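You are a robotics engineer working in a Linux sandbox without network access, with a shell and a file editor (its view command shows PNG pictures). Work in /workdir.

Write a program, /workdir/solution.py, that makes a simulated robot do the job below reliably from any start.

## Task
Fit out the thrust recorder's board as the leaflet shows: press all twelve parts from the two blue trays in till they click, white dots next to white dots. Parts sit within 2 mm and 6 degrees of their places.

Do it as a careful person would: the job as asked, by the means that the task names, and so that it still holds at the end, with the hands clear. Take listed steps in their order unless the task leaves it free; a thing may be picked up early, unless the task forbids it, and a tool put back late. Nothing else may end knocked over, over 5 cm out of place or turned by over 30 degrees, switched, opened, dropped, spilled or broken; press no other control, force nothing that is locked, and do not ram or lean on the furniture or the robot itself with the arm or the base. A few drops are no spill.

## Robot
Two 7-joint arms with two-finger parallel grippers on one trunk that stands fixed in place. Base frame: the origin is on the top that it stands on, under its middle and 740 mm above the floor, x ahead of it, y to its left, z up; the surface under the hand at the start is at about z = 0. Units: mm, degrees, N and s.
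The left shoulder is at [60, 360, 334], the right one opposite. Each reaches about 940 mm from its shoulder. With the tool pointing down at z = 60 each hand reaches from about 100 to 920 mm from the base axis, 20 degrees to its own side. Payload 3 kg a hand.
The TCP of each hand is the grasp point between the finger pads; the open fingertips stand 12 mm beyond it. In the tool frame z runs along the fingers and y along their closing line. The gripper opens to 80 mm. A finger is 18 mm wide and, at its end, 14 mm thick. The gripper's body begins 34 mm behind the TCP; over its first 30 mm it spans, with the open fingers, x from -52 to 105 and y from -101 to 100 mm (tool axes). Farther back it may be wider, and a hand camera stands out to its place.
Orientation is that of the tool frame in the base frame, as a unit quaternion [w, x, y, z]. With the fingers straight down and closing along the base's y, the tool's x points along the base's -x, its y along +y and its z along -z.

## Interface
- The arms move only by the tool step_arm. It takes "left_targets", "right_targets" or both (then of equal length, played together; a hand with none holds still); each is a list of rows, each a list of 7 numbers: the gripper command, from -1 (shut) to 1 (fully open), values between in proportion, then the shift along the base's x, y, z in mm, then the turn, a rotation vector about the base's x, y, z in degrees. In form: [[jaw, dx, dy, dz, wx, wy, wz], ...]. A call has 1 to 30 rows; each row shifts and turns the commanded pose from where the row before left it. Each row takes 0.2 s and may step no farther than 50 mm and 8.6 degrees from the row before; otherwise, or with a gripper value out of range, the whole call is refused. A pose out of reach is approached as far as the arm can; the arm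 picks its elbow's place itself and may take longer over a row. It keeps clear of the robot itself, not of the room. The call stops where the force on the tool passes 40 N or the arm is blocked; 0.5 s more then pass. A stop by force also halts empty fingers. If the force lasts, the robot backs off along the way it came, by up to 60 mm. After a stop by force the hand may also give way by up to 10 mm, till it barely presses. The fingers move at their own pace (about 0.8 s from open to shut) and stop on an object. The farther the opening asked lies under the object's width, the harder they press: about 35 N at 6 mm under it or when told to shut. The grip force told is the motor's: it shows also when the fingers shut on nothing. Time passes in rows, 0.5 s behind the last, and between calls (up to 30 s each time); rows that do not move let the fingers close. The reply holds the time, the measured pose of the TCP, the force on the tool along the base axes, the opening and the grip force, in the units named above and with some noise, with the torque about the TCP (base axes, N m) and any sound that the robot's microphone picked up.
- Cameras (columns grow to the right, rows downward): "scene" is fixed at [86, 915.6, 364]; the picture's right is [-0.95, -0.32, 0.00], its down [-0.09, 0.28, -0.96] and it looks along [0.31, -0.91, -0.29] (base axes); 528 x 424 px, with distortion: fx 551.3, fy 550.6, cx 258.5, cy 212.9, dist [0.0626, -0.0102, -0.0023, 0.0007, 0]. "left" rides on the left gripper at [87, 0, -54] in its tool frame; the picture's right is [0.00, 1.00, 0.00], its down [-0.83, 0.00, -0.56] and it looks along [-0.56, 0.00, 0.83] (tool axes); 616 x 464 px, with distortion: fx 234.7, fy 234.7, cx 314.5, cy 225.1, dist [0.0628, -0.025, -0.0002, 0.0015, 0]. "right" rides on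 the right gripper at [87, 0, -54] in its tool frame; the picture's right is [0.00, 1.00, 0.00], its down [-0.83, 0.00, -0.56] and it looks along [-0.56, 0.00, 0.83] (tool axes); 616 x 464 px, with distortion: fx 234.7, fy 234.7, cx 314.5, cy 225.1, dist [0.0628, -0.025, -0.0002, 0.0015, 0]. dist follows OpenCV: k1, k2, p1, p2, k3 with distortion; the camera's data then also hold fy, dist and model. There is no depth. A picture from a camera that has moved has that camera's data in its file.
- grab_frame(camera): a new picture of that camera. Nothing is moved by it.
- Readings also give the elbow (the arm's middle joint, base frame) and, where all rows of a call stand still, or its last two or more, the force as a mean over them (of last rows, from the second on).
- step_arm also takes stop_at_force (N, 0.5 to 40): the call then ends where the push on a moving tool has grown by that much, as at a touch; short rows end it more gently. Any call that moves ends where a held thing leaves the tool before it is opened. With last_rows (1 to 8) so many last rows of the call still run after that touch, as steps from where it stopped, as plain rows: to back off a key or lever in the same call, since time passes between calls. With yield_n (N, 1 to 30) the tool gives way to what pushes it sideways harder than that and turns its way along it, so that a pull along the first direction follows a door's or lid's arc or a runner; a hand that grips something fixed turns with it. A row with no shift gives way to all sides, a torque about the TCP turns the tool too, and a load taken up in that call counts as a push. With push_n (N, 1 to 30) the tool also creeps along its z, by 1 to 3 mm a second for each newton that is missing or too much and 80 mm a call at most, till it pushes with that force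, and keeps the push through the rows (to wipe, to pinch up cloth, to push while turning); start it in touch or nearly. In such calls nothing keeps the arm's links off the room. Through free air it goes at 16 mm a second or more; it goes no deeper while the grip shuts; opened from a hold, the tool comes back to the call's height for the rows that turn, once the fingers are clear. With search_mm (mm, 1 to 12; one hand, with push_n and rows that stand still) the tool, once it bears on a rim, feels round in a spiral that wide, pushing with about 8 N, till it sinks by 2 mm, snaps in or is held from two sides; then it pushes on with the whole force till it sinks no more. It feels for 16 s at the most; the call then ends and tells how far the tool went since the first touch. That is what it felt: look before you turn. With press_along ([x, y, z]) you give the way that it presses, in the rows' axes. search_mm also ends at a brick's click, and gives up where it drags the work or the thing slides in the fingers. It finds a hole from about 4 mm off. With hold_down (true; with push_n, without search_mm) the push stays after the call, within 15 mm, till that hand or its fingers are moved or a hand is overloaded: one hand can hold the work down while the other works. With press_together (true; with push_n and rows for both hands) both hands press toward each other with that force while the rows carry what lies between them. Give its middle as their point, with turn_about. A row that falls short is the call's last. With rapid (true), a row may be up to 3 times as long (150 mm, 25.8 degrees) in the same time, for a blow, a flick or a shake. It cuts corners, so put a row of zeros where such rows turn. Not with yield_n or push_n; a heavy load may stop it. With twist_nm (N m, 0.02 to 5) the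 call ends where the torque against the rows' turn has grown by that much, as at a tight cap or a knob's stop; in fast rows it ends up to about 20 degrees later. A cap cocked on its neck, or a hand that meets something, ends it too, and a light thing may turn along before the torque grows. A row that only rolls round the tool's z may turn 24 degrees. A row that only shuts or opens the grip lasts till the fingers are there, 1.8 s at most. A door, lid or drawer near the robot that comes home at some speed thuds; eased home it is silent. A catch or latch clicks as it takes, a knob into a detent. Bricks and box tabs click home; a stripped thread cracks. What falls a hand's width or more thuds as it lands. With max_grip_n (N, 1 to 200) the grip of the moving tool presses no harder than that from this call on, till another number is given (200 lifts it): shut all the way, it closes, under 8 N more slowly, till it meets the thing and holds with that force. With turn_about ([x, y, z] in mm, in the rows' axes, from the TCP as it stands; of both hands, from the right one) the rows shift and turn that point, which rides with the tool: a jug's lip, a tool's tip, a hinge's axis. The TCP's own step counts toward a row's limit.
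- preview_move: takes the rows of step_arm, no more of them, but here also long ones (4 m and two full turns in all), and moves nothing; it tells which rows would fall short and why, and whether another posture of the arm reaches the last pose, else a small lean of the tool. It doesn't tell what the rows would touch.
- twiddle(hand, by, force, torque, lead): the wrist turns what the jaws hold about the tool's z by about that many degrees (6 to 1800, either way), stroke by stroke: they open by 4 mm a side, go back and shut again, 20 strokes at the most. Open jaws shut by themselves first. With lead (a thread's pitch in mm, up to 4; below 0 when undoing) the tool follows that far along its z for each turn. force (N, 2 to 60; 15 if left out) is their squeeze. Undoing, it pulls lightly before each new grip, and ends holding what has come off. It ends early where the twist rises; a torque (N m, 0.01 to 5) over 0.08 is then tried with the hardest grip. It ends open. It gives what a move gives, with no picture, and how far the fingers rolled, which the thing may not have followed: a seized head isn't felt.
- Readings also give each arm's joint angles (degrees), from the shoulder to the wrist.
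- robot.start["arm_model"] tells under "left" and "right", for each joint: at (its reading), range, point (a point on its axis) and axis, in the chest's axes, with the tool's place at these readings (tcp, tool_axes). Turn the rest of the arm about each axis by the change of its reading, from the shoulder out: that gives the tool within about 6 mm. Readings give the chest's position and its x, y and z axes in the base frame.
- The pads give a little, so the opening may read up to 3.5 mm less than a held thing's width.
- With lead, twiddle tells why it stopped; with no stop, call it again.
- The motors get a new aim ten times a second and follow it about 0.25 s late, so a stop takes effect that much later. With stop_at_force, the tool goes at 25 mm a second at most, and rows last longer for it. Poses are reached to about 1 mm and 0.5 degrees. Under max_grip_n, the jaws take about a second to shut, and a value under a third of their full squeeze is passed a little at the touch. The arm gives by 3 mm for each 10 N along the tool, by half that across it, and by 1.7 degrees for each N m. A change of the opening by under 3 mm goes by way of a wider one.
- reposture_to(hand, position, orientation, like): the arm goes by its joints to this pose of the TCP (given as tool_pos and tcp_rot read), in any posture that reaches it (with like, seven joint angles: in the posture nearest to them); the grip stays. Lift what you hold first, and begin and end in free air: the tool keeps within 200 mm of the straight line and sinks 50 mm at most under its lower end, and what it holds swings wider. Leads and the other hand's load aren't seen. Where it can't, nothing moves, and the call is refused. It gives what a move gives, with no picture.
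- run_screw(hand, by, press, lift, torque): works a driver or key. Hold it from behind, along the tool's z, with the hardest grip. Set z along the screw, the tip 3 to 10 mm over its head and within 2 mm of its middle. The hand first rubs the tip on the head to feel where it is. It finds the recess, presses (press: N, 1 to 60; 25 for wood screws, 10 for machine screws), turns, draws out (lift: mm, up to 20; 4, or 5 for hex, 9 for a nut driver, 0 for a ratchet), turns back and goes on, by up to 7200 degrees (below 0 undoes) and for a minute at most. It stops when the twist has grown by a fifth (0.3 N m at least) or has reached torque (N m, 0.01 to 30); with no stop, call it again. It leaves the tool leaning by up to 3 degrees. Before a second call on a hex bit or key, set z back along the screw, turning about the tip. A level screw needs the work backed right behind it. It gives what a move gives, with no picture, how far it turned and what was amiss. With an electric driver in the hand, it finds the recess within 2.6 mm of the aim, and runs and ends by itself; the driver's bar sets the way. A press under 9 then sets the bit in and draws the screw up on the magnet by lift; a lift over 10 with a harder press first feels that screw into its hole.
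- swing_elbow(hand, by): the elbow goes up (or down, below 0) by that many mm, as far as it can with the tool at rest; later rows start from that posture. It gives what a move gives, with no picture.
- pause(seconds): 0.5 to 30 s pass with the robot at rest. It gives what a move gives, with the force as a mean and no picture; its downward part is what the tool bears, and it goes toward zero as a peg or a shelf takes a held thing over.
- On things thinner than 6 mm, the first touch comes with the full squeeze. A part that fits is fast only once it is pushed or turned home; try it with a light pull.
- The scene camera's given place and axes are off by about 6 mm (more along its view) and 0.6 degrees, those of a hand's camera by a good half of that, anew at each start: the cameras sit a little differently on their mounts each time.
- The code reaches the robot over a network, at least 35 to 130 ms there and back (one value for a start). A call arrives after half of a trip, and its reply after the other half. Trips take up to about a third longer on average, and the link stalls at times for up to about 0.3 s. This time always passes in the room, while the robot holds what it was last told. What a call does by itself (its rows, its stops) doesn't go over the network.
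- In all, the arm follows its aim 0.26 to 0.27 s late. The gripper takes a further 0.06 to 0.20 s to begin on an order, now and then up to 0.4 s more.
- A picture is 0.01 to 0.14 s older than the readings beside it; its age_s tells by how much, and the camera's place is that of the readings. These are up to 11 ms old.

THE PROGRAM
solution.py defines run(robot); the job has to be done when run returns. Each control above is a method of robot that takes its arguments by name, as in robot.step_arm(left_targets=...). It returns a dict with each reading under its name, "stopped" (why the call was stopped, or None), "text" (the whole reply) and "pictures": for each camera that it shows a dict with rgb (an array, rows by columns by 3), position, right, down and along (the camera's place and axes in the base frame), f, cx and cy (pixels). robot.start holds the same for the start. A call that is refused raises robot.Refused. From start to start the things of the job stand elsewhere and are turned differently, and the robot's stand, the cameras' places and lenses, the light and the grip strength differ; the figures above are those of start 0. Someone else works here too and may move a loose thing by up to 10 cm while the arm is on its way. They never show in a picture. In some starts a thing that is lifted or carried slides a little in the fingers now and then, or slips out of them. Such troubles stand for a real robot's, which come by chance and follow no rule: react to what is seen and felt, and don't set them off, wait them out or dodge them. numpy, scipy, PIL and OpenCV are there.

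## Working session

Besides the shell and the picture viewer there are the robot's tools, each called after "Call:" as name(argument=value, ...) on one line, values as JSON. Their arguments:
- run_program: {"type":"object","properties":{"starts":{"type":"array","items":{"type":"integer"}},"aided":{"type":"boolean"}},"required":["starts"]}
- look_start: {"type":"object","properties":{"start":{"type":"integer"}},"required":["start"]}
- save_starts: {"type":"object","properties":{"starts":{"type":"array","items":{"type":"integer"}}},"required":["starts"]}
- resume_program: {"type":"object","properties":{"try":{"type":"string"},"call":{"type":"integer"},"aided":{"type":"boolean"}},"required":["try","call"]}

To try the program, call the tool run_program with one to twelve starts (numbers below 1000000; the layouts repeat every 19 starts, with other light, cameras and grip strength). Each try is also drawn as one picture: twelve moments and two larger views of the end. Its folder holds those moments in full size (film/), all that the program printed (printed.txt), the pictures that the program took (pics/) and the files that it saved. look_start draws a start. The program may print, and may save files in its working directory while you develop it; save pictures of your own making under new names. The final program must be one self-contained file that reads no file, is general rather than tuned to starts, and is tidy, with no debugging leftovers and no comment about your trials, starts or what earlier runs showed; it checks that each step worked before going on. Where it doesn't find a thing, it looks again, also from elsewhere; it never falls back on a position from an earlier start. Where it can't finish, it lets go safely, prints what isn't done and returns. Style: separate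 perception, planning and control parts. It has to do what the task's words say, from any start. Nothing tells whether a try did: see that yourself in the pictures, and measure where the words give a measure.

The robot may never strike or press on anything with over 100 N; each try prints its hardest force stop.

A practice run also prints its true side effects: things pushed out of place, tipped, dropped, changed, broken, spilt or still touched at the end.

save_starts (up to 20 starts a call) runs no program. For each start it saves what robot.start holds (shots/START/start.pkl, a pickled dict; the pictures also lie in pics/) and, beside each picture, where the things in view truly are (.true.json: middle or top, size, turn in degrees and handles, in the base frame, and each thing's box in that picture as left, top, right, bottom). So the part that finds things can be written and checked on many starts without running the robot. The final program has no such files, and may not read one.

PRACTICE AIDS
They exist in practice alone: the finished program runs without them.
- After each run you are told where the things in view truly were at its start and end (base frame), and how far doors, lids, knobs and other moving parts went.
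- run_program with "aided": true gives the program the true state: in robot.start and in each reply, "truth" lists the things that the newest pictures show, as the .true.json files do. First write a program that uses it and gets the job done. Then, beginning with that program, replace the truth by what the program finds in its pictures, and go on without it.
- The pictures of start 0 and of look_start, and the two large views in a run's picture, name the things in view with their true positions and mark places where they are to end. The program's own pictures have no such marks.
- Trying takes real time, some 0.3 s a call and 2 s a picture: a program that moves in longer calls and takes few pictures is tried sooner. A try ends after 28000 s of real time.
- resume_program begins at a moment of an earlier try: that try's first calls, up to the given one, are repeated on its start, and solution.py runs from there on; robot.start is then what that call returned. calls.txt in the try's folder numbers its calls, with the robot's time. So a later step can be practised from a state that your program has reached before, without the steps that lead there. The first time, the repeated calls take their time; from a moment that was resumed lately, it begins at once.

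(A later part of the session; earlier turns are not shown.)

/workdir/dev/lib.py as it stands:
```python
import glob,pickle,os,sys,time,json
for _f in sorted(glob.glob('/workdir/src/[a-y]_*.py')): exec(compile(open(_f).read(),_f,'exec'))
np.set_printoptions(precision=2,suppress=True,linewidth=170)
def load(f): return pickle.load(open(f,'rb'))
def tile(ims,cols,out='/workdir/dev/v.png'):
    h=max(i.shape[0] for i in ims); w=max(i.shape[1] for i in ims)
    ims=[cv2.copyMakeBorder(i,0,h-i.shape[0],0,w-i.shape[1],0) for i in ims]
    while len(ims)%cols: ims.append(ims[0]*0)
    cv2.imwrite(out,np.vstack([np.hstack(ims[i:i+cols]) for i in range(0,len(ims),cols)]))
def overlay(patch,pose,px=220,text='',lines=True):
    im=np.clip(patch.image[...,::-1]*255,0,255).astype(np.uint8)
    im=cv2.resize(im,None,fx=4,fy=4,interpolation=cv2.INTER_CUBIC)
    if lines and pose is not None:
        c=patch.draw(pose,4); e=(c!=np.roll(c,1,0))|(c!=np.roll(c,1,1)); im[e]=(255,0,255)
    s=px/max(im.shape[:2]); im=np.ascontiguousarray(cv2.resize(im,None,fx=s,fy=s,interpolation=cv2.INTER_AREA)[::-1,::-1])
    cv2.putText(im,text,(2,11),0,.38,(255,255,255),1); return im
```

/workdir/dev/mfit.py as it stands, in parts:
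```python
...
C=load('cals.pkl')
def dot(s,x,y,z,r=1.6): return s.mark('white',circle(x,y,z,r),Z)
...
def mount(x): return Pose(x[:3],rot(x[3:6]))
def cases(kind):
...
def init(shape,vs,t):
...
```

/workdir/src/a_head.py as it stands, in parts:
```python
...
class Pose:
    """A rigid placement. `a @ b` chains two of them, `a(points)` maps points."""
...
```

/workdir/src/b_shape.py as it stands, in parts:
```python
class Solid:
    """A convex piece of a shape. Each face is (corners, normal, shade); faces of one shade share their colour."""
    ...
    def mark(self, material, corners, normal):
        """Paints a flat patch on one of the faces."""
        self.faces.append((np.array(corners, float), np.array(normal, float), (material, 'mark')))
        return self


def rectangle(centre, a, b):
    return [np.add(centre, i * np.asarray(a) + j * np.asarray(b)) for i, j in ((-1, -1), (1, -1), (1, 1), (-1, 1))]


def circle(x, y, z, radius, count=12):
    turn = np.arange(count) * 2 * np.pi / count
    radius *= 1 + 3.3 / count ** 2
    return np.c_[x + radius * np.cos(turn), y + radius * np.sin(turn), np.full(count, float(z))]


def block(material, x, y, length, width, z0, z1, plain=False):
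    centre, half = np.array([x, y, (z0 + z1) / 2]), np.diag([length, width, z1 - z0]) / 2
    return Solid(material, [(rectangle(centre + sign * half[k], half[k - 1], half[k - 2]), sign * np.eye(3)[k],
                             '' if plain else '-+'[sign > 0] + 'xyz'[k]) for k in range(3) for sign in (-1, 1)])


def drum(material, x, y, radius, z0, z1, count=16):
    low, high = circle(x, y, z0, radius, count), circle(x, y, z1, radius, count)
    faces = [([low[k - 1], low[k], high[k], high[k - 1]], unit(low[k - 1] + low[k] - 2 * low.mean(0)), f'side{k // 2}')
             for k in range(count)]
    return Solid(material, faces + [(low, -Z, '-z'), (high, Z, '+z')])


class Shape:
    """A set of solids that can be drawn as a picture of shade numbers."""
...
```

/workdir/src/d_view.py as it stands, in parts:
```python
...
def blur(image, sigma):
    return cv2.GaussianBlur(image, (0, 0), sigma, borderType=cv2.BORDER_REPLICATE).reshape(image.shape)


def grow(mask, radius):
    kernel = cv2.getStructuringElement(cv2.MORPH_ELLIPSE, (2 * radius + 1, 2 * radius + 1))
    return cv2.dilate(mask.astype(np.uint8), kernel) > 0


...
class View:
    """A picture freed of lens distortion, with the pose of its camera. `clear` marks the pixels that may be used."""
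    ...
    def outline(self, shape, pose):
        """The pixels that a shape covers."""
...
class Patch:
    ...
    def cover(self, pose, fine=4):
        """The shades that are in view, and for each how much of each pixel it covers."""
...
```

```bash
cd /workdir/src; python3 - <<'E'
s=open('b_shape.py').read()
s='''

# ======================================================================================================================
# The things: shapes of the parts, the board and the hands
# ======================================================================================================================
'''+s.lstrip('\n').join(['\n',''])
open('b_shape.py','w').write(s)
E
cat > c_things.py <<'E'


# A part's frame: z up from the tips of its pins, x along its length, and its white dot toward -x, -y.
# The board's frame: z up from the table, x and y to the right and up as in the leaflet's picture from above.

PIN_LENGTH = 5.
DECK_Z, SOCKET_Z, SHAFT_Z = 18., 24.5, 36.
BOARD_SIZE = np.array([216., 146.])
TRAY_SIZE, TRAY_FLOOR_Z, TRAY_RIM_Z, TRAY_RIM_WIDTH = 220., 4., 14., 4.
FINGER_REACH, FINGER_WIDTH, FINGER_THICKNESS, FULL_OPENING = 12., 18., 14., 80.


class Kind:
    """A kind of part. `body` is the box that the fingers hold, `key` the turn after which it fits again."""

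    def __init__(self, name, colour, solids, body, key=360, is_round=False, seat_z=SOCKET_Z - PIN_LENGTH):
        self.name, self.colour, self.shape = name, colour, Shape(solids)
        length, width, z0, z1 = body
        self.body = np.array([[-length / 2, -width / 2, z0], [length / 2, width / 2, z1]])
        self.key, self.is_round, self.seat_z = key, is_round, seat_z
        self.height = self.shape.bounds[1, 2]
        self.is_flat = z1 - z0 < 3


def pins(count, pitch, rows):
    return [block('gold', (k - (count - 1) / 2) * pitch, y, .7, .7, 0, PIN_LENGTH, plain=True)
            for k in range(count) for y in rows]


def dotted(solid, x, y):
    return solid.mark('white', circle(x, y, solid.high[2], 1.75), Z)


def module(name, colour, length, width, pin_count, fittings):
    rows = (2.5 - width / 2, width / 2 - 2.5)
    solids = pins(pin_count, 2.54, rows)
    solids += [block('black', 0, y, length - 5, 2.5, PIN_LENGTH, 7.5, plain=True) for y in rows]
    solids += [dotted(block(colour, 0, 0, length - .1, width - .1, 7.5, 9.1), 2.4 - length / 2, 2.3 - width / 2)]
    solids += [block(material, x, 0, a, b, 9.1, 9.1 + rise) for material, x, a, b, rise in fittings]
    return Kind(name, colour, solids, (length, width, 7.5, 9.1))


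def plug_body():
    body = dotted(block('green', 0, 0, 20.8, 11.6, 5, 19.8), -8.1, -3.6)
    for x in (np.arange(4) - 1.5) * 5.1:
        body.mark('metal', circle(x, 1.4, 19.8, 1.9), Z)
        body.mark('black', rectangle([x, -5.8, 10.9], 1.55 * X, 2.15 * Z), -Y)
    return body


AMPLIFIER = module('amplifier', 'green', 30, 20, 9, [('black', 0, 10, 5.1, 1.6), ('tan', 10, 3.1, 6, 1.5)])
CURRENT = module('current module', 'red', 26, 18, 8, [('black', 2, 10.4, 8.2, 3.5), ('metal', 10, 3, 8, 1.8)])
CLOCK = module('clock module', 'purple', 24, 22, 7, [('metal', 2, 13.1, 11.9, 3.4)])
DISPLAY = module('display', 'teal', 42, 26, 14, [('glass', 1.5, 34.5, 17, 2.1)])
PROCESSOR = module('processor', 'blue', 44, 19, 15,
                   [('metal', -17.8, 8, 7.6, 3.8), ('black', 2.9, 7, 7, 1.2), ('white', 12.9, 4, 5, 2)])
RELAY = Kind('relay', 'orange', pins(3, 6.2, (-5.4, 5.4)) + [dotted(block('orange', 0, 0, 18.8, 15.4, 5.5, 20.4), -6.4, -4.9)],
             (19, 15.5, 5.5, 20.5))
BUZZER = Kind('buzzer', 'black', pins(2, 6.2, (0,)) + [dotted(drum('black', 0, 0, 6.8, 5, 14.8), -3.25, -3.25)],
              (14, 14, 5, 15), is_round=True)
PLUG = Kind('terminal plug', 'green', pins(4, 5.1, (0,)) + [plug_body()], (21, 12, 5, 20))
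FUSE = Kind('fuse', 'yellow', [block('metal', x, 0, 4.7, .8, 0, 5.5, plain=True) for x in (-4.7, 4.7)]
            + [block('yellow', 0, 0, 18.3, 3.6, 5.5, 15.3), block('yellow', 0, 0, 19, 5, 15.3, 17.2)],
            (19, 5, 5.5, 17.2), key=180)
KNOB = Kind('knob', 'metal', [drum('ribs', 0, 0, 8.7, 0, 13.5), drum('metal', 0, 0, 8.3, 13.5, 14.9)],
            (18, 18, 0, 15), key=0, is_round=True, seat_z=26.)
KINDS = (AMPLIFIER, CURRENT, FUSE, CLOCK, PROCESSOR, RELAY, BUZZER, DISPLAY, PLUG, KNOB)


class Socket:
    """A place on the board: `shape` is what stands there, `seat` the pose of the part once it is home."""

    def __init__(self, label, kind, x, y, material=None, length=0., rows=(0,), dot=None):
        self.label, self.kind, self.seat = label, kind, Pose([x, y, kind.seat_z])
        if material is None:
            solids = [block('metal', x, y, 12, 12, DECK_Z, SOCKET_Z), drum('metal', x, y, 3, SOCKET_Z, 34.5, 12)]
        else:
            solids = [block(material, x, y + row, length, 4.85, DECK_Z, SOCKET_Z).mark(
                'gold', rectangle([x, y + row, SOCKET_Z], (length / 2 - 2.4) * X, Y), Z) for row in rows]
        if dot:
            solids.append(Solid('white', [(circle(x - dot[0], y - dot[1], DECK_Z, 1.75), Z, 'mark')]))
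        self.shape = Shape(solids)


def double_socket(label, kind, x, y):
    length, width = np.ceil(2 * kind.body[1, :2])
    return Socket(label, kind, x, y, 'black', length - 1.6, (2.5 - width / 2, width / 2 - 2.5),
                  (length / 2 + 3, width / 2 + 1))


SOCKETS = (  # in the order of the leaflet's steps
    double_socket('THRUST', AMPLIFIER, -68, 44),
    double_socket('TORQUE', AMPLIFIER, -22, 44),
    Socket('FUSE', FUSE, 70, 44, 'white', 19),
    double_socket('CURRENT', CURRENT, 24, 44),
    double_socket('CLOCK', CLOCK, -14, 0),
    double_socket('CPU', PROCESSOR, -66, 0),
    double_socket('RELAY', RELAY, 30, 0),
    Socket('BUZZER', BUZZER, -6, -44, 'black', 11.4, dot=(8, 7)),
    double_socket('DISPLAY', DISPLAY, -60, -44),
    Socket('MOTOR', PLUG, 74, 0, 'green', 20.4, dot=(13.5, 7)),
    Socket('POWER', PLUG, 74, -44, 'green', 20.4, dot=(13.5, 7)),
    Socket('MENU', KNOB, 33, -44),
)


def finger_solids(opening):
    """The two fingers in the tool's frame: tip, middle and root."""
    pieces = ((0, FINGER_THICKNESS, FINGER_WIDTH, -9, FINGER_REACH), (6, 21, 20, -22, -9), (8, 28, 22, -36, -22))
    return [block('hand', 0, side * (opening / 2 + (inner + outer) / 2), width, outer - inner, z0, z1)
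            for side in (-1, 1) for inner, outer, width, z0, z1 in pieces]


HAND_SOLIDS = [block('hand', 0, 0, 42, 204, -108, -34), block('hand', -36, 0, 32, 36, -84, -43),
               block('hand', 97, 0, 36, 34, -82, -46), block('hand', 52, 0, 60, 12, -102, -70)]
WRIST_SOLIDS = [block('hand', 0, 0, 100, 100, -270, -108)]
E
cd ../dev; cat > col.py <<'E'
from mfit import *
K={'amplifier':AMPLIFIER,'current':CURRENT,'processor':PROCESSOR,'clock':CLOCK,'display':DISPLAY,'relay':RELAY,'buzzer':BUZZER,'terminal':PLUG,'fuse':FUSE,'menu':KNOB}
from collections import defaultdict
A=defaultdict(list); ims=[]
for n,k in K.items():
    for run,vs,t in cases(n):
        if len(vs)<4 or (n=='buzzer' and t['tilt']): continue
        pose,ps=init(k.shape,vs,t)
        if n=='display': ims+=[overlay(q,pose,300) for q in ps]
        for q in ps:
            sh,cv=q.cover(pose); cv=blur(cv,.85)
            for i,s in enumerate(sh):
                m=(cv[...,i]>.85)&q.clear
                if m.sum()>4: A[k.shape.shades[s][0]+':'+n[:4]].append(np.median(q.image[m],0))
for m,L in sorted(A.items()):
    L=np.array(L); o=np.argsort(L.sum(1)); print(m.ljust(12),len(L),*[L[o[int(f*(len(o)-1))]] for f in (0,.25,.5,.75,1)])
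for f in ('005_start1/pad1','005_start1/cal_right_1'):
    d=load(f'../runs/{f}.pkl'); v=View(d['pic'],mount(C['005_start1','right'])); l=d['last']; q=l['right_tcp_rot']
    T=Pose(l['right_tool_pos'],Rotation.from_quat(q[1:]+q[:1]).as_matrix())
    m=v.outline(Shape(finger_solids(l['right_gripper_width'])+HAND_SOLIDS[:1]),T); im=(v.rgb[...,::-1]*255).astype(np.uint8); im[m^grow(m,1)]=(255,0,255); im[~v.clear]=(0,255,0)
    ims+=[np.ascontiguousarray(im[164:,:308]),np.ascontiguousarray(im[164:,308:])]
tile(ims,4)
E
python3 col.py
```

```text
black:ampl   9 [0.05 0.07 0.02] [0.1  0.12 0.08] [0.2  0.19 0.16] [0.27 0.25 0.22] [0.32 0.31 0.27]
black:buzz   32 [0.11 0.09 0.06] [0.14 0.11 0.08] [0.16 0.16 0.15] [0.2  0.19 0.19] [0.32 0.42 0.51]
black:cloc   3 [0.09 0.09 0.12] [0.09 0.09 0.12] [0.1  0.11 0.15] [0.1  0.11 0.15] [0.15 0.16 0.17]
black:curr   13 [0.06 0.04 0.03] [0.12 0.1  0.09] [0.18 0.17 0.15] [0.21 0.2  0.18] [0.28 0.27 0.25]
black:disp   2 [0.07 0.1  0.12] [0.07 0.1  0.12] [0.07 0.1  0.12] [0.07 0.1  0.12] [0.1  0.13 0.14]
black:proc   6 [0.05 0.05 0.08] [0.07 0.07 0.11] [0.17 0.15 0.13] [0.2  0.18 0.16] [0.34 0.32 0.29]
black:term   4 [0.19 0.22 0.15] [0.19 0.22 0.15] [0.21 0.24 0.17] [0.26 0.28 0.22] [0.29 0.32 0.25]
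blue:proc    6 [0.08 0.09 0.15] [0.14 0.2  0.35] [0.21 0.26 0.4 ] [0.24 0.28 0.42] [0.4  0.46 0.67]
glass:disp   8 [0.02 0.04 0.04] [0.01 0.04 0.05] [0.1  0.1  0.11] [0.16 0.29 0.28] [0.31 0.3  0.28]
gold:ampl    2 [0.2  0.22 0.14] [0.2  0.22 0.14] [0.2  0.22 0.14] [0.2  0.22 0.14] [0.21 0.25 0.18]
gold:buzz    4 [0.13 0.08 0.04] [0.13 0.08 0.04] [0.17 0.13 0.08] [0.3  0.4  0.48] [0.31 0.4  0.49]
gold:cloc    3 [0.22 0.22 0.17] [0.22 0.22 0.17] [0.2  0.23 0.23] [0.2  0.23 0.23] [0.22 0.24 0.23]
gold:curr    3 [0.18 0.19 0.16] [0.18 0.19 0.16] [0.28 0.29 0.2 ] [0.28 0.29 0.2 ] [0.28 0.27 0.23]
gold:disp    2 [0.13 0.16 0.13] [0.13 0.16 0.13] [0.13 0.16 0.13] [0.13 0.16 0.13] [0.17 0.2  0.18]
gold:proc    2 [0.16 0.19 0.2 ] [0.16 0.19 0.2 ] [0.16 0.19 0.2 ] [0.16 0.19 0.2 ] [0.21 0.22 0.18]
gold:rela    4 [0.2  0.12 0.02] [0.2  0.12 0.02] [0.25 0.16 0.06] [0.31 0.2  0.09] [0.24 0.32 0.39]
gold:term    3 [0.23 0.24 0.08] [0.23 0.24 0.08] [0.58 0.44 0.24] [0.58 0.44 0.24] [0.53 0.47 0.34]
green:ampl   9 [0.12 0.27 0.16] [0.17 0.34 0.2 ] [0.22 0.39 0.21] [0.32 0.49 0.31] [0.42 0.59 0.39]
green:term   20 [0.16 0.24 0.1 ] [0.15 0.29 0.19] [0.25 0.39 0.21] [0.31 0.53 0.29] [0.45 0.77 0.44]
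metal:cloc   11 [0.22 0.18 0.25] [0.22 0.2  0.26] [0.43 0.41 0.38] [0.58 0.56 0.51] [0.75 0.74 0.71]
metal:curr   7 [0.42 0.18 0.16] [0.45 0.42 0.36] [0.52 0.39 0.4 ] [0.51 0.48 0.42] [0.61 0.57 0.5 ]
metal:fuse   11 [0.25 0.2  0.12] [0.27 0.22 0.14] [0.49 0.5  0.48] [0.63 0.63 0.6 ] [0.89 0.9  0.89]
metal:menu   21 [0.3  0.31 0.31] [0.49 0.5  0.47] [0.53 0.55 0.52] [0.6  0.62 0.6 ] [0.85 0.87 0.88]
metal:proc   7 [0.12 0.14 0.21] [0.14 0.18 0.28] [0.6  0.54 0.45] [0.67 0.62 0.53] [1.   1.   0.99]
metal:term   4 [0.31 0.37 0.33] [0.31 0.37 0.33] [0.45 0.36 0.22] [0.31 0.4  0.36] [0.45 0.43 0.27]
orange:rela  14 [0.37 0.29 0.18] [0.51 0.26 0.16] [0.6  0.35 0.23] [0.84 0.49 0.3 ] [0.96 0.65 0.44]
purple:cloc  11 [0.17 0.15 0.25] [0.2  0.15 0.3 ] [0.24 0.16 0.31] [0.27 0.18 0.34] [0.36 0.25 0.46]
red:curr     10 [0.23 0.07 0.08] [0.41 0.16 0.14] [0.46 0.17 0.15] [0.49 0.19 0.18] [0.66 0.2  0.17]
ribs:menu    18 [0.22 0.28 0.32] [0.24 0.3  0.34] [0.25 0.32 0.36] [0.31 0.4  0.45] [0.55 0.68 0.79]
tan:ampl     8 [0.2  0.17 0.08] [0.29 0.25 0.13] [0.53 0.39 0.24] [0.62 0.48 0.3 ] [0.71 0.56 0.35]
teal:disp    6 [0.08 0.25 0.27] [0.11 0.32 0.33] [0.19 0.34 0.33] [0.2  0.36 0.34] [0.29 0.54 0.53]
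white:ampl   5 [0.68 0.67 0.57] [0.74 0.7  0.61] [0.79 0.76 0.66] [0.97 0.93 0.82] [0.98 0.96 0.87]
white:buzz   8 [0.63 0.61 0.57] [0.63 0.62 0.58] [0.69 0.68 0.65] [0.71 0.71 0.67] [0.92 0.92 0.93]
white:cloc   6 [0.58 0.56 0.57] [0.61 0.59 0.58] [0.62 0.61 0.58] [0.64 0.62 0.6 ] [0.82 0.81 0.79]
white:curr   6 [0.5  0.27 0.23] [0.59 0.27 0.22] [0.64 0.61 0.54] [0.75 0.71 0.64] [0.97 0.94 0.88]
white:disp   4 [0.61 0.61 0.58] [0.61 0.61 0.58] [0.61 0.64 0.61] [0.64 0.64 0.61] [0.85 0.85 0.83]
white:proc   10 [0.22 0.21 0.21] [0.5  0.48 0.46] [0.67 0.62 0.54] [0.82 0.75 0.65] [0.96 0.93 0.85]
white:rela   8 [0.65 0.48 0.43] [0.6  0.56 0.53] [0.72 0.68 0.64] [0.9  0.94 0.94] [0.98 1.   1.  ]
white:term   3 [0.43 0.39 0.32] [0.43 0.39 0.32] [0.68 0.67 0.61] [0.68 0.67 0.61] [0.72 0.72 0.66]
yellow:fuse  25 [0.21 0.18 0.05] [0.51 0.4  0.05] [0.63 0.51 0.05] [0.79 0.68 0.27] [0.93 0.84 0.35]
```

View /workdir/dev/v.png

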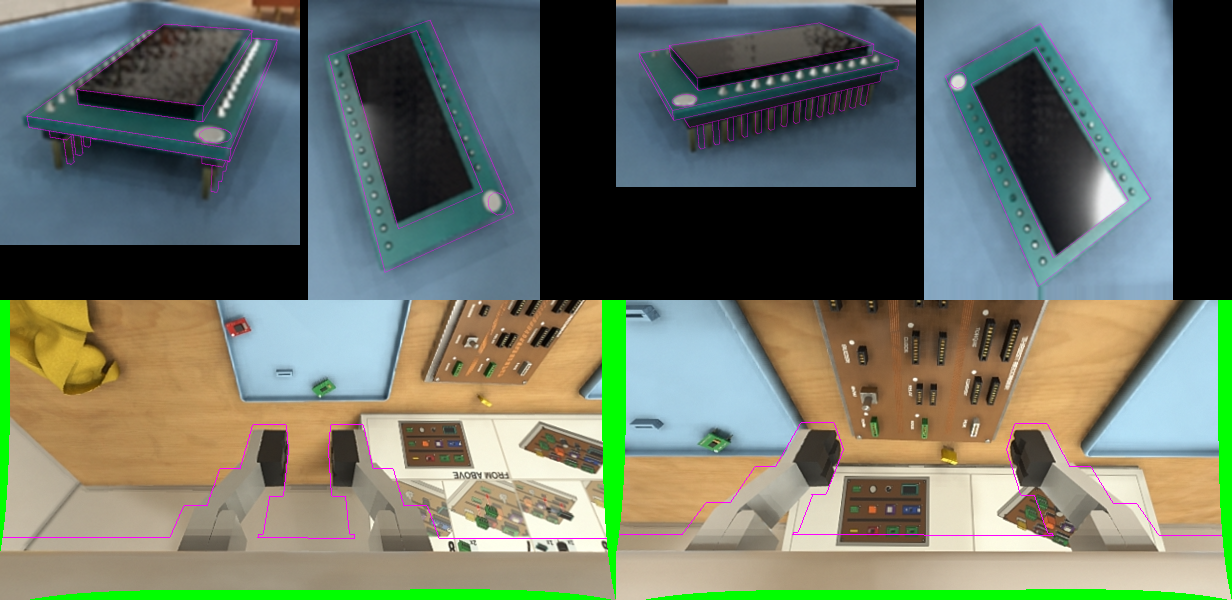

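```bash
cd /workdir; ls; ls src dev runs; wc -l src/* dev/*.py; cat src/a_head.py src/b_shape.py
```

```text
dev
pics
runs
shots
solution.py
src
start0
dev:
ba0.py
ba1.py
base.py
bfit.log
bfit.py
boardA.png
boardB.png
boardC.png
cal0.py
cal4.pkl
cals.pkl
cam.py
col.py
crops.py
leafL0.png
leafL1.png
leafL2.png
leafL3.png
leafR0.png
leafR1.png
lib.py
mfit.py
mfit2.log
mfit2.py
parts_fit.pkl
scenes.png
show.py
tab.py
tab.txt
v.png
v1.png
v2.png

runs:
002_start1
003_start0
004_start2
005_start1
006_start16
006_start4

src:
a_head.py
b_shape.py
c_things.py
d_view.py
   84 src/a_head.py
   79 src/b_shape.py
  116 src/c_things.py
  182 src/d_view.py
   45 dev/ba0.py
   28 dev/ba1.py
   44 dev/base.py
   43 dev/bfit.py
   47 dev/cal0.py
   38 dev/cam.py
   22 dev/col.py
   14 dev/crops.py
   16 dev/lib.py
   69 dev/mfit.py
   47 dev/mfit2.py
    9 dev/show.py
   12 dev/tab.py
  895 total
"""Fits out the thrust recorder's board: finds the twelve parts, turns them pins-down and presses them in.

The file has four parts: knowledge of the things, perception, planning and control. Units are mm, degrees and N.
"""
import itertools

import cv2
import numpy as np
from scipy.spatial.transform import Rotation

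# ======================================================================================================================
# Geometry
# ======================================================================================================================

X, Y, Z = np.eye(3)


def rot(vector):
    """Rotation matrix of a rotation vector in degrees."""
    return cv2.Rodrigues(np.radians(np.asarray(vector, float)))[0]


def rotvec(matrix):
    """Rotation vector, in degrees, of a rotation matrix."""
    return Rotation.from_matrix(matrix).as_rotvec(degrees=True)


def norm(vector):
    return float(np.linalg.norm(vector))


def unit(vector):
    return np.asarray(vector, float) / max(norm(vector), 1e-9)


def angle_between(a, b):
    return float(np.degrees(np.arccos(np.clip(unit(a) @ unit(b), -1, 1))))


def heading(vector):
    """Direction of a vector as seen from above."""
    return float(np.degrees(np.arctan2(vector[1], vector[0])))


def wrap(angle):
    return (angle + 180) % 360 - 180


def skew(v):
    return np.array([[0, -v[2], v[1]], [v[2], 0, -v[0]], [-v[1], v[0], 0.]])


def least_turn(a, b):
    """The smallest rotation that takes direction a to direction b."""
    return rot(unit(np.cross(a, b)) * angle_between(a, b))


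class Pose:
    """A rigid placement. `a @ b` chains two of them, `a(points)` maps points."""

    def __init__(self, p=(0, 0, 0), R=np.eye(3)):
        self.p, self.R = np.array(p, float), np.array(R, float)

    def __matmul__(self, other):
        return Pose(self(other.p), self.R @ other.R)

    def __call__(self, points):
        return np.asarray(points, float) @ self.R.T + self.p

    def inv(self):
        return Pose(-self.p @ self.R, self.R.T)

    def shifted(self, shift):
        return Pose(self.p + shift, self.R)

    def nudged(self, twist):
        """Shifted by twist[:3] and turned about its own origin by twist[3:], both in the outer axes."""
        return Pose(self.p + twist[:3], rot(twist[3:]) @ self.R)

    def twist_to(self, other):
        return np.r_[other.p - self.p, rotvec(other.R @ self.R.T)]

    def at_height(self, z):
        return Pose([self.p[0], self.p[1], z], self.R)


# ======================================================================================================================
# The things: shapes of the parts, the board and the hands
# ======================================================================================================================

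class Solid:
    """A convex piece of a shape. Each face is (corners, normal, shade); faces of one shade share their colour."""

    def __init__(self, material, faces):
        self.faces = [(np.array(c, float), np.array(n, float), (material, shade)) for c, n, shade in faces]
        corners = np.vstack([face[0] for face in self.faces])
        self.low, self.high = corners.min(0), corners.max(0)

    def mark(self, material, corners, normal):
        """Paints a flat patch on one of the faces."""
        self.faces.append((np.array(corners, float), np.array(normal, float), (material, 'mark')))
        return self


def rectangle(centre, a, b):
    return [np.add(centre, i * np.asarray(a) + j * np.asarray(b)) for i, j in ((-1, -1), (1, -1), (1, 1), (-1, 1))]


def circle(x, y, z, radius, count=12):
    turn = np.arange(count) * 2 * np.pi / count
    radius *= 1 + 3.3 / count ** 2
    return np.c_[x + radius * np.cos(turn), y + radius * np.sin(turn), np.full(count, float(z))]


def block(material, x, y, length, width, z0, z1, plain=False):
    centre, half = np.array([x, y, (z0 + z1) / 2]), np.diag([length, width, z1 - z0]) / 2
    return Solid(material, [(rectangle(centre + sign * half[k], half[k - 1], half[k - 2]), sign * np.eye(3)[k],
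                             '' if plain else '-+'[sign > 0] + 'xyz'[k]) for k in range(3) for sign in (-1, 1)])


def drum(material, x, y, radius, z0, z1, count=16):
    low, high = circle(x, y, z0, radius, count), circle(x, y, z1, radius, count)
    faces = [([low[k - 1], low[k], high[k], high[k - 1]], unit(low[k - 1] + low[k] - 2 * low.mean(0)), f'side{k // 2}')
             for k in range(count)]
    return Solid(material, faces + [(low, -Z, '-z'), (high, Z, '+z')])


class Shape:
    """A set of solids that can be drawn as a picture of shade numbers."""

    def __init__(self, solids):
        faces = [(k, *face) for k, solid in enumerate(solids) for face in solid.faces]
        self.shades = sorted({face[3] for face in faces})
        self.materials = [shade[0] for shade in self.shades]
        self.corners = np.vstack([face[1] for face in faces])
        ends = np.cumsum([len(face[1]) for face in faces])
        self.spans = list(zip(np.r_[0, ends[:-1]], ends))
        self.solid_of = np.array([face[0] for face in faces])
        self.normals = np.array([face[2] for face in faces])
        self.offsets = np.array([face[1][0] @ face[2] for face in faces])
        self.shade_of = [self.shades.index(face[3]) + 1 for face in faces]
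        self.low = np.array([solid.low for solid in solids])
        self.high = np.array([solid.high for solid in solids])
        self.bounds = np.array([self.low.min(0), self.high.max(0)])
        self.box = np.array(list(itertools.product(*self.bounds.T)))
        self.middle = self.bounds.mean(0)

    def faces_toward(self, eye):
        """The faces that an eye at this place sees from the front, the farthest first."""
        level = np.maximum(abs(self.low[:, 2] - eye[2]), abs(self.high[:, 2] - eye[2]))
        gap = np.linalg.norm(np.maximum(0, np.maximum(self.low - eye, eye - self.high))[:, :2], axis=1)
        rank = np.argsort(np.lexsort((-gap, -level.round(1))))
        front = np.flatnonzero(self.normals @ eye > self.offsets)
        return front[np.argsort(rank[self.solid_of[front]], kind='stable')]

    def draw(self, pixels, eye, size, fine=1):
        """Shade numbers (0 for nothing) on a canvas `fine` times as fine as the pixels that the corners fall on."""
        canvas = np.zeros((size[0] * fine, size[1] * fine), np.uint8)
        points = np.round(((pixels + .5) * fine - .5) * 16).astype(np.int32)
        for face in self.faces_toward(eye):
            start, end = self.spans[face]
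            cv2.fillConvexPoly(canvas, points[start:end], self.shade_of[face], cv2.LINE_8, 4)
        return canvas
```

```bash
cd /workdir; cat src/c_things.py src/d_view.py
```

```text
# A part's frame: z up from the tips of its pins, x along its length, and its white dot toward -x, -y.
# The board's frame: z up from the table, x and y to the right and up as in the leaflet's picture from above.

PIN_LENGTH = 5.
DECK_Z, SOCKET_Z, SHAFT_Z = 18., 24.5, 36.
BOARD_SIZE = np.array([216., 146.])
TRAY_SIZE, TRAY_FLOOR_Z, TRAY_RIM_Z, TRAY_RIM_WIDTH = 220., 4., 14., 4.
FINGER_REACH, FINGER_WIDTH, FINGER_THICKNESS, FULL_OPENING = 12., 18., 14., 80.


class Kind:
    """A kind of part. `body` is the box that the fingers hold, `key` the turn after which it fits again."""

    def __init__(self, name, colour, solids, body, key=360, is_round=False, seat_z=SOCKET_Z - PIN_LENGTH):
        self.name, self.colour, self.shape = name, colour, Shape(solids)
        length, width, z0, z1 = body
        self.body = np.array([[-length / 2, -width / 2, z0], [length / 2, width / 2, z1]])
        self.key, self.is_round, self.seat_z = key, is_round, seat_z
        self.height = self.shape.bounds[1, 2]
        self.is_flat = z1 - z0 < 3


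def pins(count, pitch, rows):
    return [block('gold', (k - (count - 1) / 2) * pitch, y, .7, .7, 0, PIN_LENGTH, plain=True)
            for k in range(count) for y in rows]


def dotted(solid, x, y):
    return solid.mark('white', circle(x, y, solid.high[2], 1.75), Z)


def module(name, colour, length, width, pin_count, fittings):
    rows = (2.5 - width / 2, width / 2 - 2.5)
    solids = pins(pin_count, 2.54, rows)
    solids += [block('black', 0, y, length - 5, 2.5, PIN_LENGTH, 7.5, plain=True) for y in rows]
    solids += [dotted(block(colour, 0, 0, length - .1, width - .1, 7.5, 9.1), 2.4 - length / 2, 2.3 - width / 2)]
    solids += [block(material, x, 0, a, b, 9.1, 9.1 + rise) for material, x, a, b, rise in fittings]
    return Kind(name, colour, solids, (length, width, 7.5, 9.1))


def plug_body():
    body = dotted(block('green', 0, 0, 20.8, 11.6, 5, 19.8), -8.1, -3.6)
    for x in (np.arange(4) - 1.5) * 5.1:
        body.mark('metal', circle(x, 1.4, 19.8, 1.9), Z)
        body.mark('black', rectangle([x, -5.8, 10.9], 1.55 * X, 2.15 * Z), -Y)
    return body


AMPLIFIER = module('amplifier', 'green', 30, 20, 9, [('black', 0, 10, 5.1, 1.6), ('tan', 10, 3.1, 6, 1.5)])
CURRENT = module('current module', 'red', 26, 18, 8, [('black', 2, 10.4, 8.2, 3.5), ('metal', 10, 3, 8, 1.8)])
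CLOCK = module('clock module', 'purple', 24, 22, 7, [('metal', 2, 13.1, 11.9, 3.4)])
DISPLAY = module('display', 'teal', 42, 26, 14, [('glass', 1.5, 34.5, 17, 2.1)])
PROCESSOR = module('processor', 'blue', 44, 19, 15,
                   [('metal', -17.8, 8, 7.6, 3.8), ('black', 2.9, 7, 7, 1.2), ('white', 12.9, 4, 5, 2)])
RELAY = Kind('relay', 'orange', pins(3, 6.2, (-5.4, 5.4)) + [dotted(block('orange', 0, 0, 18.8, 15.4, 5.5, 20.4), -6.4, -4.9)],
             (19, 15.5, 5.5, 20.5))
BUZZER = Kind('buzzer', 'black', pins(2, 6.2, (0,)) + [dotted(drum('black', 0, 0, 6.8, 5, 14.8), -3.25, -3.25)],
              (14, 14, 5, 15), is_round=True)
PLUG = Kind('terminal plug', 'green', pins(4, 5.1, (0,)) + [plug_body()], (21, 12, 5, 20))
FUSE = Kind('fuse', 'yellow', [block('metal', x, 0, 4.7, .8, 0, 5.5, plain=True) for x in (-4.7, 4.7)]
            + [block('yellow', 0, 0, 18.3, 3.6, 5.5, 15.3), block('yellow', 0, 0, 19, 5, 15.3, 17.2)],
            (19, 5, 5.5, 17.2), key=180)
KNOB = Kind('knob', 'metal', [drum('ribs', 0, 0, 8.7, 0, 13.5), drum('metal', 0, 0, 8.3, 13.5, 14.9)],
            (18, 18, 0, 15), key=0, is_round=True, seat_z=26.)
KINDS = (AMPLIFIER, CURRENT, FUSE, CLOCK, PROCESSOR, RELAY, BUZZER, DISPLAY, PLUG, KNOB)


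class Socket:
    """A place on the board: `shape` is what stands there, `seat` the pose of the part once it is home."""

    def __init__(self, label, kind, x, y, material=None, length=0., rows=(0,), dot=None):
        self.label, self.kind, self.seat = label, kind, Pose([x, y, kind.seat_z])
        if material is None:
            solids = [block('metal', x, y, 12, 12, DECK_Z, SOCKET_Z), drum('metal', x, y, 3, SOCKET_Z, 34.5, 12)]
        else:
            solids = [block(material, x, y + row, length, 4.85, DECK_Z, SOCKET_Z).mark(
                'gold', rectangle([x, y + row, SOCKET_Z], (length / 2 - 2.4) * X, Y), Z) for row in rows]
        if dot:
            solids.append(Solid('white', [(circle(x - dot[0], y - dot[1], DECK_Z, 1.75), Z, 'mark')]))
        self.shape = Shape(solids)


def double_socket(label, kind, x, y):
    length, width = np.ceil(2 * kind.body[1, :2])
    return Socket(label, kind, x, y, 'black', length - 1.6, (2.5 - width / 2, width / 2 - 2.5),
                  (length / 2 + 3, width / 2 + 1))


SOCKETS = (  # in the order of the leaflet's steps
    double_socket('THRUST', AMPLIFIER, -68, 44),
    double_socket('TORQUE', AMPLIFIER, -22, 44),
    Socket('FUSE', FUSE, 70, 44, 'white', 19),
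    double_socket('CURRENT', CURRENT, 24, 44),
    double_socket('CLOCK', CLOCK, -14, 0),
    double_socket('CPU', PROCESSOR, -66, 0),
    double_socket('RELAY', RELAY, 30, 0),
    Socket('BUZZER', BUZZER, -6, -44, 'black', 11.4, dot=(8, 7)),
    double_socket('DISPLAY', DISPLAY, -60, -44),
    Socket('MOTOR', PLUG, 74, 0, 'green', 20.4, dot=(13.5, 7)),
    Socket('POWER', PLUG, 74, -44, 'green', 20.4, dot=(13.5, 7)),
    Socket('MENU', KNOB, 33, -44),
)


def finger_solids(opening):
    """The two fingers in the tool's frame: tip, middle and root."""
    pieces = ((0, FINGER_THICKNESS, FINGER_WIDTH, -9, FINGER_REACH), (6, 21, 20, -22, -9), (8, 28, 22, -36, -22))
    return [block('hand', 0, side * (opening / 2 + (inner + outer) / 2), width, outer - inner, z0, z1)
            for side in (-1, 1) for inner, outer, width, z0, z1 in pieces]


HAND_SOLIDS = [block('hand', 0, 0, 42, 204, -108, -34), block('hand', -36, 0, 32, 36, -84, -43),
               block('hand', 97, 0, 36, 34, -82, -46), block('hand', 52, 0, 60, 12, -102, -70)]
WRIST_SOLIDS = [block('hand', 0, 0, 100, 100, -270, -108)]


# ======================================================================================================================
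# Perception: pictures, and fitting shapes to them
# ======================================================================================================================

def blur(image, sigma):
    return cv2.GaussianBlur(image, (0, 0), sigma, borderType=cv2.BORDER_REPLICATE).reshape(image.shape)


def grow(mask, radius):
    kernel = cv2.getStructuringElement(cv2.MORPH_ELLIPSE, (2 * radius + 1, 2 * radius + 1))
    return cv2.dilate(mask.astype(np.uint8), kernel) > 0


def fill_in(image, known):
    """The image with its unknown pixels replaced by the nearby known ones."""
    weight = known.astype(np.float32)[..., None]
    both = np.concatenate([image * weight, weight], axis=2)
    size = (both.shape[1], both.shape[0])
    wide = cv2.resize(blur(cv2.resize(both, None, fx=.25, fy=.25, interpolation=cv2.INTER_AREA), 2.), size)
    mix = blur(both, 1.5) + 3e-3 * wide + 1e-6 * both.mean((0, 1))
    return mix[..., :3] / np.maximum(mix[..., 3:], 1e-12)


class View:
    """A picture freed of lens distortion, with the pose of its camera. `clear` marks the pixels that may be used."""

    lens_maps = {}

    def __init__(self, picture, mount=Pose()):
        u, _, vt = np.linalg.svd(np.array([picture['right'], picture['down'], picture['along']], float).T)
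        self.told = Pose(picture['position'], u @ vt)
        self.camera = self.told @ mount
        self.focal = np.array([picture['f'], picture.get('fy', picture['f'])])
        self.centre = np.array([picture['cx'], picture['cy']])
        self.size = picture['rgb'].shape[:2]
        lens = (*self.focal, *self.centre, *picture.get('dist', np.zeros(5)), *self.size)
        if lens not in self.lens_maps:
            matrix = np.array([[lens[0], 0, lens[2]], [0, lens[1], lens[3]], [0, 0, 1]])
            self.lens_maps[lens] = cv2.initUndistortRectifyMap(matrix, np.array(lens[4:9]), None, matrix,
                                                               self.size[::-1], cv2.CV_32FC1)
        across, down = self.lens_maps[lens]
        self.rgb = cv2.remap(np.ascontiguousarray(picture['rgb']), across, down, cv2.INTER_CUBIC,
                             borderMode=cv2.BORDER_REPLICATE).astype(np.float32) / 255
        self.clear = (across > 1) & (across < self.size[1] - 2) & (down > 1) & (down < self.size[0] - 2)

    def depth(self, points):
        return (np.asarray(points, float) - self.camera.p) @ self.camera.R[:, 2]

    def project(self, points):
        local = (np.asarray(points, float) - self.camera.p) @ self.camera.R
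        return local[..., :2] / np.maximum(local[..., 2:], 1.) * self.focal + self.centre

    def rays(self, pixels):
        """Directions through the pixels, scaled to a depth of one."""
        flat = (np.asarray(pixels, float) - self.centre) / self.focal
        return np.concatenate([flat, np.ones(flat.shape[:-1] + (1,))], axis=-1) @ self.camera.R.T

    def on_level(self, pixels, z):
        rays = self.rays(pixels)
        return self.camera.p + rays * ((z - self.camera.p[2]) / np.minimum(rays[..., 2:], -1e-3))

    def sees(self, points):
        """Which of the points fall on usable pixels."""
        u, v = np.moveaxis(np.round(self.project(points)).astype(int), -1, 0)
        inside = (self.depth(points) > 20) & (u >= 0) & (u < self.size[1]) & (v >= 0) & (v < self.size[0])
        return inside & self.clear[np.clip(v, 0, self.size[0] - 1), np.clip(u, 0, self.size[1] - 1)]

    def outline(self, shape, pose):
        """The pixels that a shape covers."""
        mask = np.zeros(self.size, np.uint8)
        for low, high in zip(shape.low, shape.high):
            corners = pose(list(itertools.product(*zip(low, high))))
            corners = corners[self.depth(corners) > 5]
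            if len(corners) > 2:
                pixels = np.clip(self.project(corners), -9000, 9000)
                cv2.fillConvexPoly(mask, cv2.convexHull(np.round(pixels).astype(np.int32)), 1)
        return mask > 0


class Patch:
    """The piece of a view round one shape. It compares the picture with a drawing of the shape at a given pose."""

    SOFTNESS = .85
    OUTLIER = .07

    def __init__(self, view, shape, pose, margin=12, hidden=None):
        self.view, self.shape = view, shape
        corners = pose(shape.box)
        pixels = view.project(corners)
        self.origin = np.maximum(np.floor(pixels.min(0)) - margin, 0).astype(int)
        end = np.minimum(np.ceil(pixels.max(0)) + margin, view.size[::-1]).astype(int)
        self.usable = bool(view.depth(corners).min() > 20 and (end - self.origin).min() > margin + 4)
        if self.usable:
            self.window = np.s_[self.origin[1]:end[1], self.origin[0]:end[0]]
            self.image = view.rgb[self.window]
            self.clear = view.clear[self.window] & (True if hidden is None else ~hidden[self.window])
            self.size = self.clear.shape
            self.usable = self.clear.mean() > .15

    def draw(self, pose, fine=1):
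        pixels = self.view.project(pose(self.shape.corners)) - self.origin
        return self.shape.draw(pixels, pose.inv()(self.view.camera.p), self.size, fine)

    def cover(self, pose, fine=4):
        """The shades that are in view, and for each how much of each pixel it covers."""
        canvas = self.draw(pose, fine)
        rows, columns = np.nonzero(canvas)
        numbers = canvas[rows, columns]
        shades = np.flatnonzero(np.bincount(numbers, minlength=1))
        cells = ((rows // fine) * self.size[1] + columns // fine) * len(shades) + np.searchsorted(shades, numbers)
        counts = np.bincount(cells, minlength=self.clear.size * len(shades))
        return shades - 1, counts.reshape(*self.size, len(shades)).astype(np.float32) / fine ** 2

    def compare(self, pose, coarse=0., fine=4):
        """Paints the drawing in the colours that suit the picture best; gives what is left over and the edges."""
        shades, cover = self.cover(pose, fine)
        if not len(shades):
            return None
        behind = fill_in(self.image, self.clear & ~grow(cover.sum(2) > .2, 2 + int(coarse)))
        image = blur(self.image, coarse) if coarse else self.image
        cover = blur(cover, np.hypot(self.SOFTNESS, coarse))
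        alpha = cover.sum(2)
        used = (alpha > .01) & ~grow(~self.clear, 1 + int(coarse))
        weights, own = cover[used], (image - (1 - alpha[..., None]) * behind)[used]
        mean = (weights.T @ image[used] + 1e-3) / (weights.sum(0)[:, None] + 2e-3)
        colours = np.linalg.solve(weights.T @ weights + .2 * np.eye(len(shades)), weights.T @ own + .2 * mean)
        painted = cover @ np.clip(colours, 0, 1).astype(np.float32)
        edges = [np.gradient(painted, axis=k)[used] - np.gradient(alpha, axis=k)[used][:, None] * behind[used]
                 for k in (1, 0)]
        return used, own - painted[used], edges

    def surface(self, pose, rays):
        """Roughly where rays meet the shape, or pass it: their first points on the boxes round its solids."""
        eye, local = pose.inv()(self.view.camera.p), rays @ pose.R
        bulky = np.argsort(-np.prod(self.shape.high - self.shape.low, axis=1))[:4]
        steps = 1 / np.where(abs(local) < 1e-6, 1e-6, local)[:, None]
        one, two = (self.shape.low[bulky] - eye) * steps, (self.shape.high[bulky] - eye) * steps
        enter, leave = np.minimum(one, two).max(2), np.maximum(one, two).min(2)
        miss = np.maximum(enter - leave, 0)
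        best = np.argmin(enter + 100 * miss, axis=1)
        depth = np.take_along_axis(enter - miss / 2, best[:, None], 1)
        span = self.view.depth(pose(self.shape.box))
        return self.view.camera.p + rays * np.clip(depth, span.min(), span.max())

    def equations(self, pose, coarse=0.):
        """Normal equations for the twist of the shape that would make the drawing match the picture better."""
        compared = self.compare(pose, coarse, 2 if coarse else 4)
        if compared is None:
            return np.zeros((6, 6)), np.zeros(6)
        used, rest, (du, dv) = compared
        sharp = (du ** 2 + dv ** 2).sum(1) > 1e-4 / (1 + coarse) ** 2
        rest, du, dv = rest[sharp], du[sharp], dv[sharp]
        pixels = np.argwhere(used)[sharp, ::-1] + self.origin
        view = self.view
        points = self.surface(pose, view.rays(pixels))
        flat, axes = (pixels - view.centre) / view.focal, view.camera.R.T
        flows = [(axes[k] - flat[:, k:k + 1] * axes[2]) * (view.focal[k] / view.depth(points))[:, None] for k in (0, 1)]
        flows = [np.c_[flow, np.radians(np.cross(points - pose.p, flow))] for flow in flows]
        slopes = -(du[:, :, None] * flows[0][:, None] + dv[:, :, None] * flows[1][:, None])
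        trust = 1 / np.sqrt(1 + (rest ** 2).sum(1) / self.OUTLIER ** 2) / .1 ** 2
        weighted = (slopes * trust[:, None, None]).reshape(-1, 6)
        return weighted.T @ slopes.reshape(-1, 6), weighted.T @ rest.ravel()


COARSE_TO_FINE = (2., 2., 2., 1., 1., 0., 0., 0., 0.)
FINE = (1., 0., 0., 0.)
FLAT = np.array([1, 1, 0, 0, 0, 1.])


def align(patches, pose, slack, steps=COARSE_TO_FINE, axes=np.eye(3)):
    """Moves a pose till its drawings match the patches. Slack is how far it may be off, along and about the axes."""
    frame = np.kron(np.eye(2), axes)
    stiffness = frame @ np.diag(1 / np.maximum(slack, 1e-3) ** 2) @ frame.T
    start = pose
    for coarse in steps:
        sums = [patch.equations(pose, coarse) for patch in patches if patch.usable]
        matrix = stiffness + sum(s[0] for s in sums)
        step = np.linalg.solve(matrix, stiffness @ pose.twist_to(start) + sum(s[1] for s in sums))
        pose = pose.nudged(1.3 * step / max(1, norm(step[:3]) / 2, norm(step[3:]) / 8))
    return pose
```

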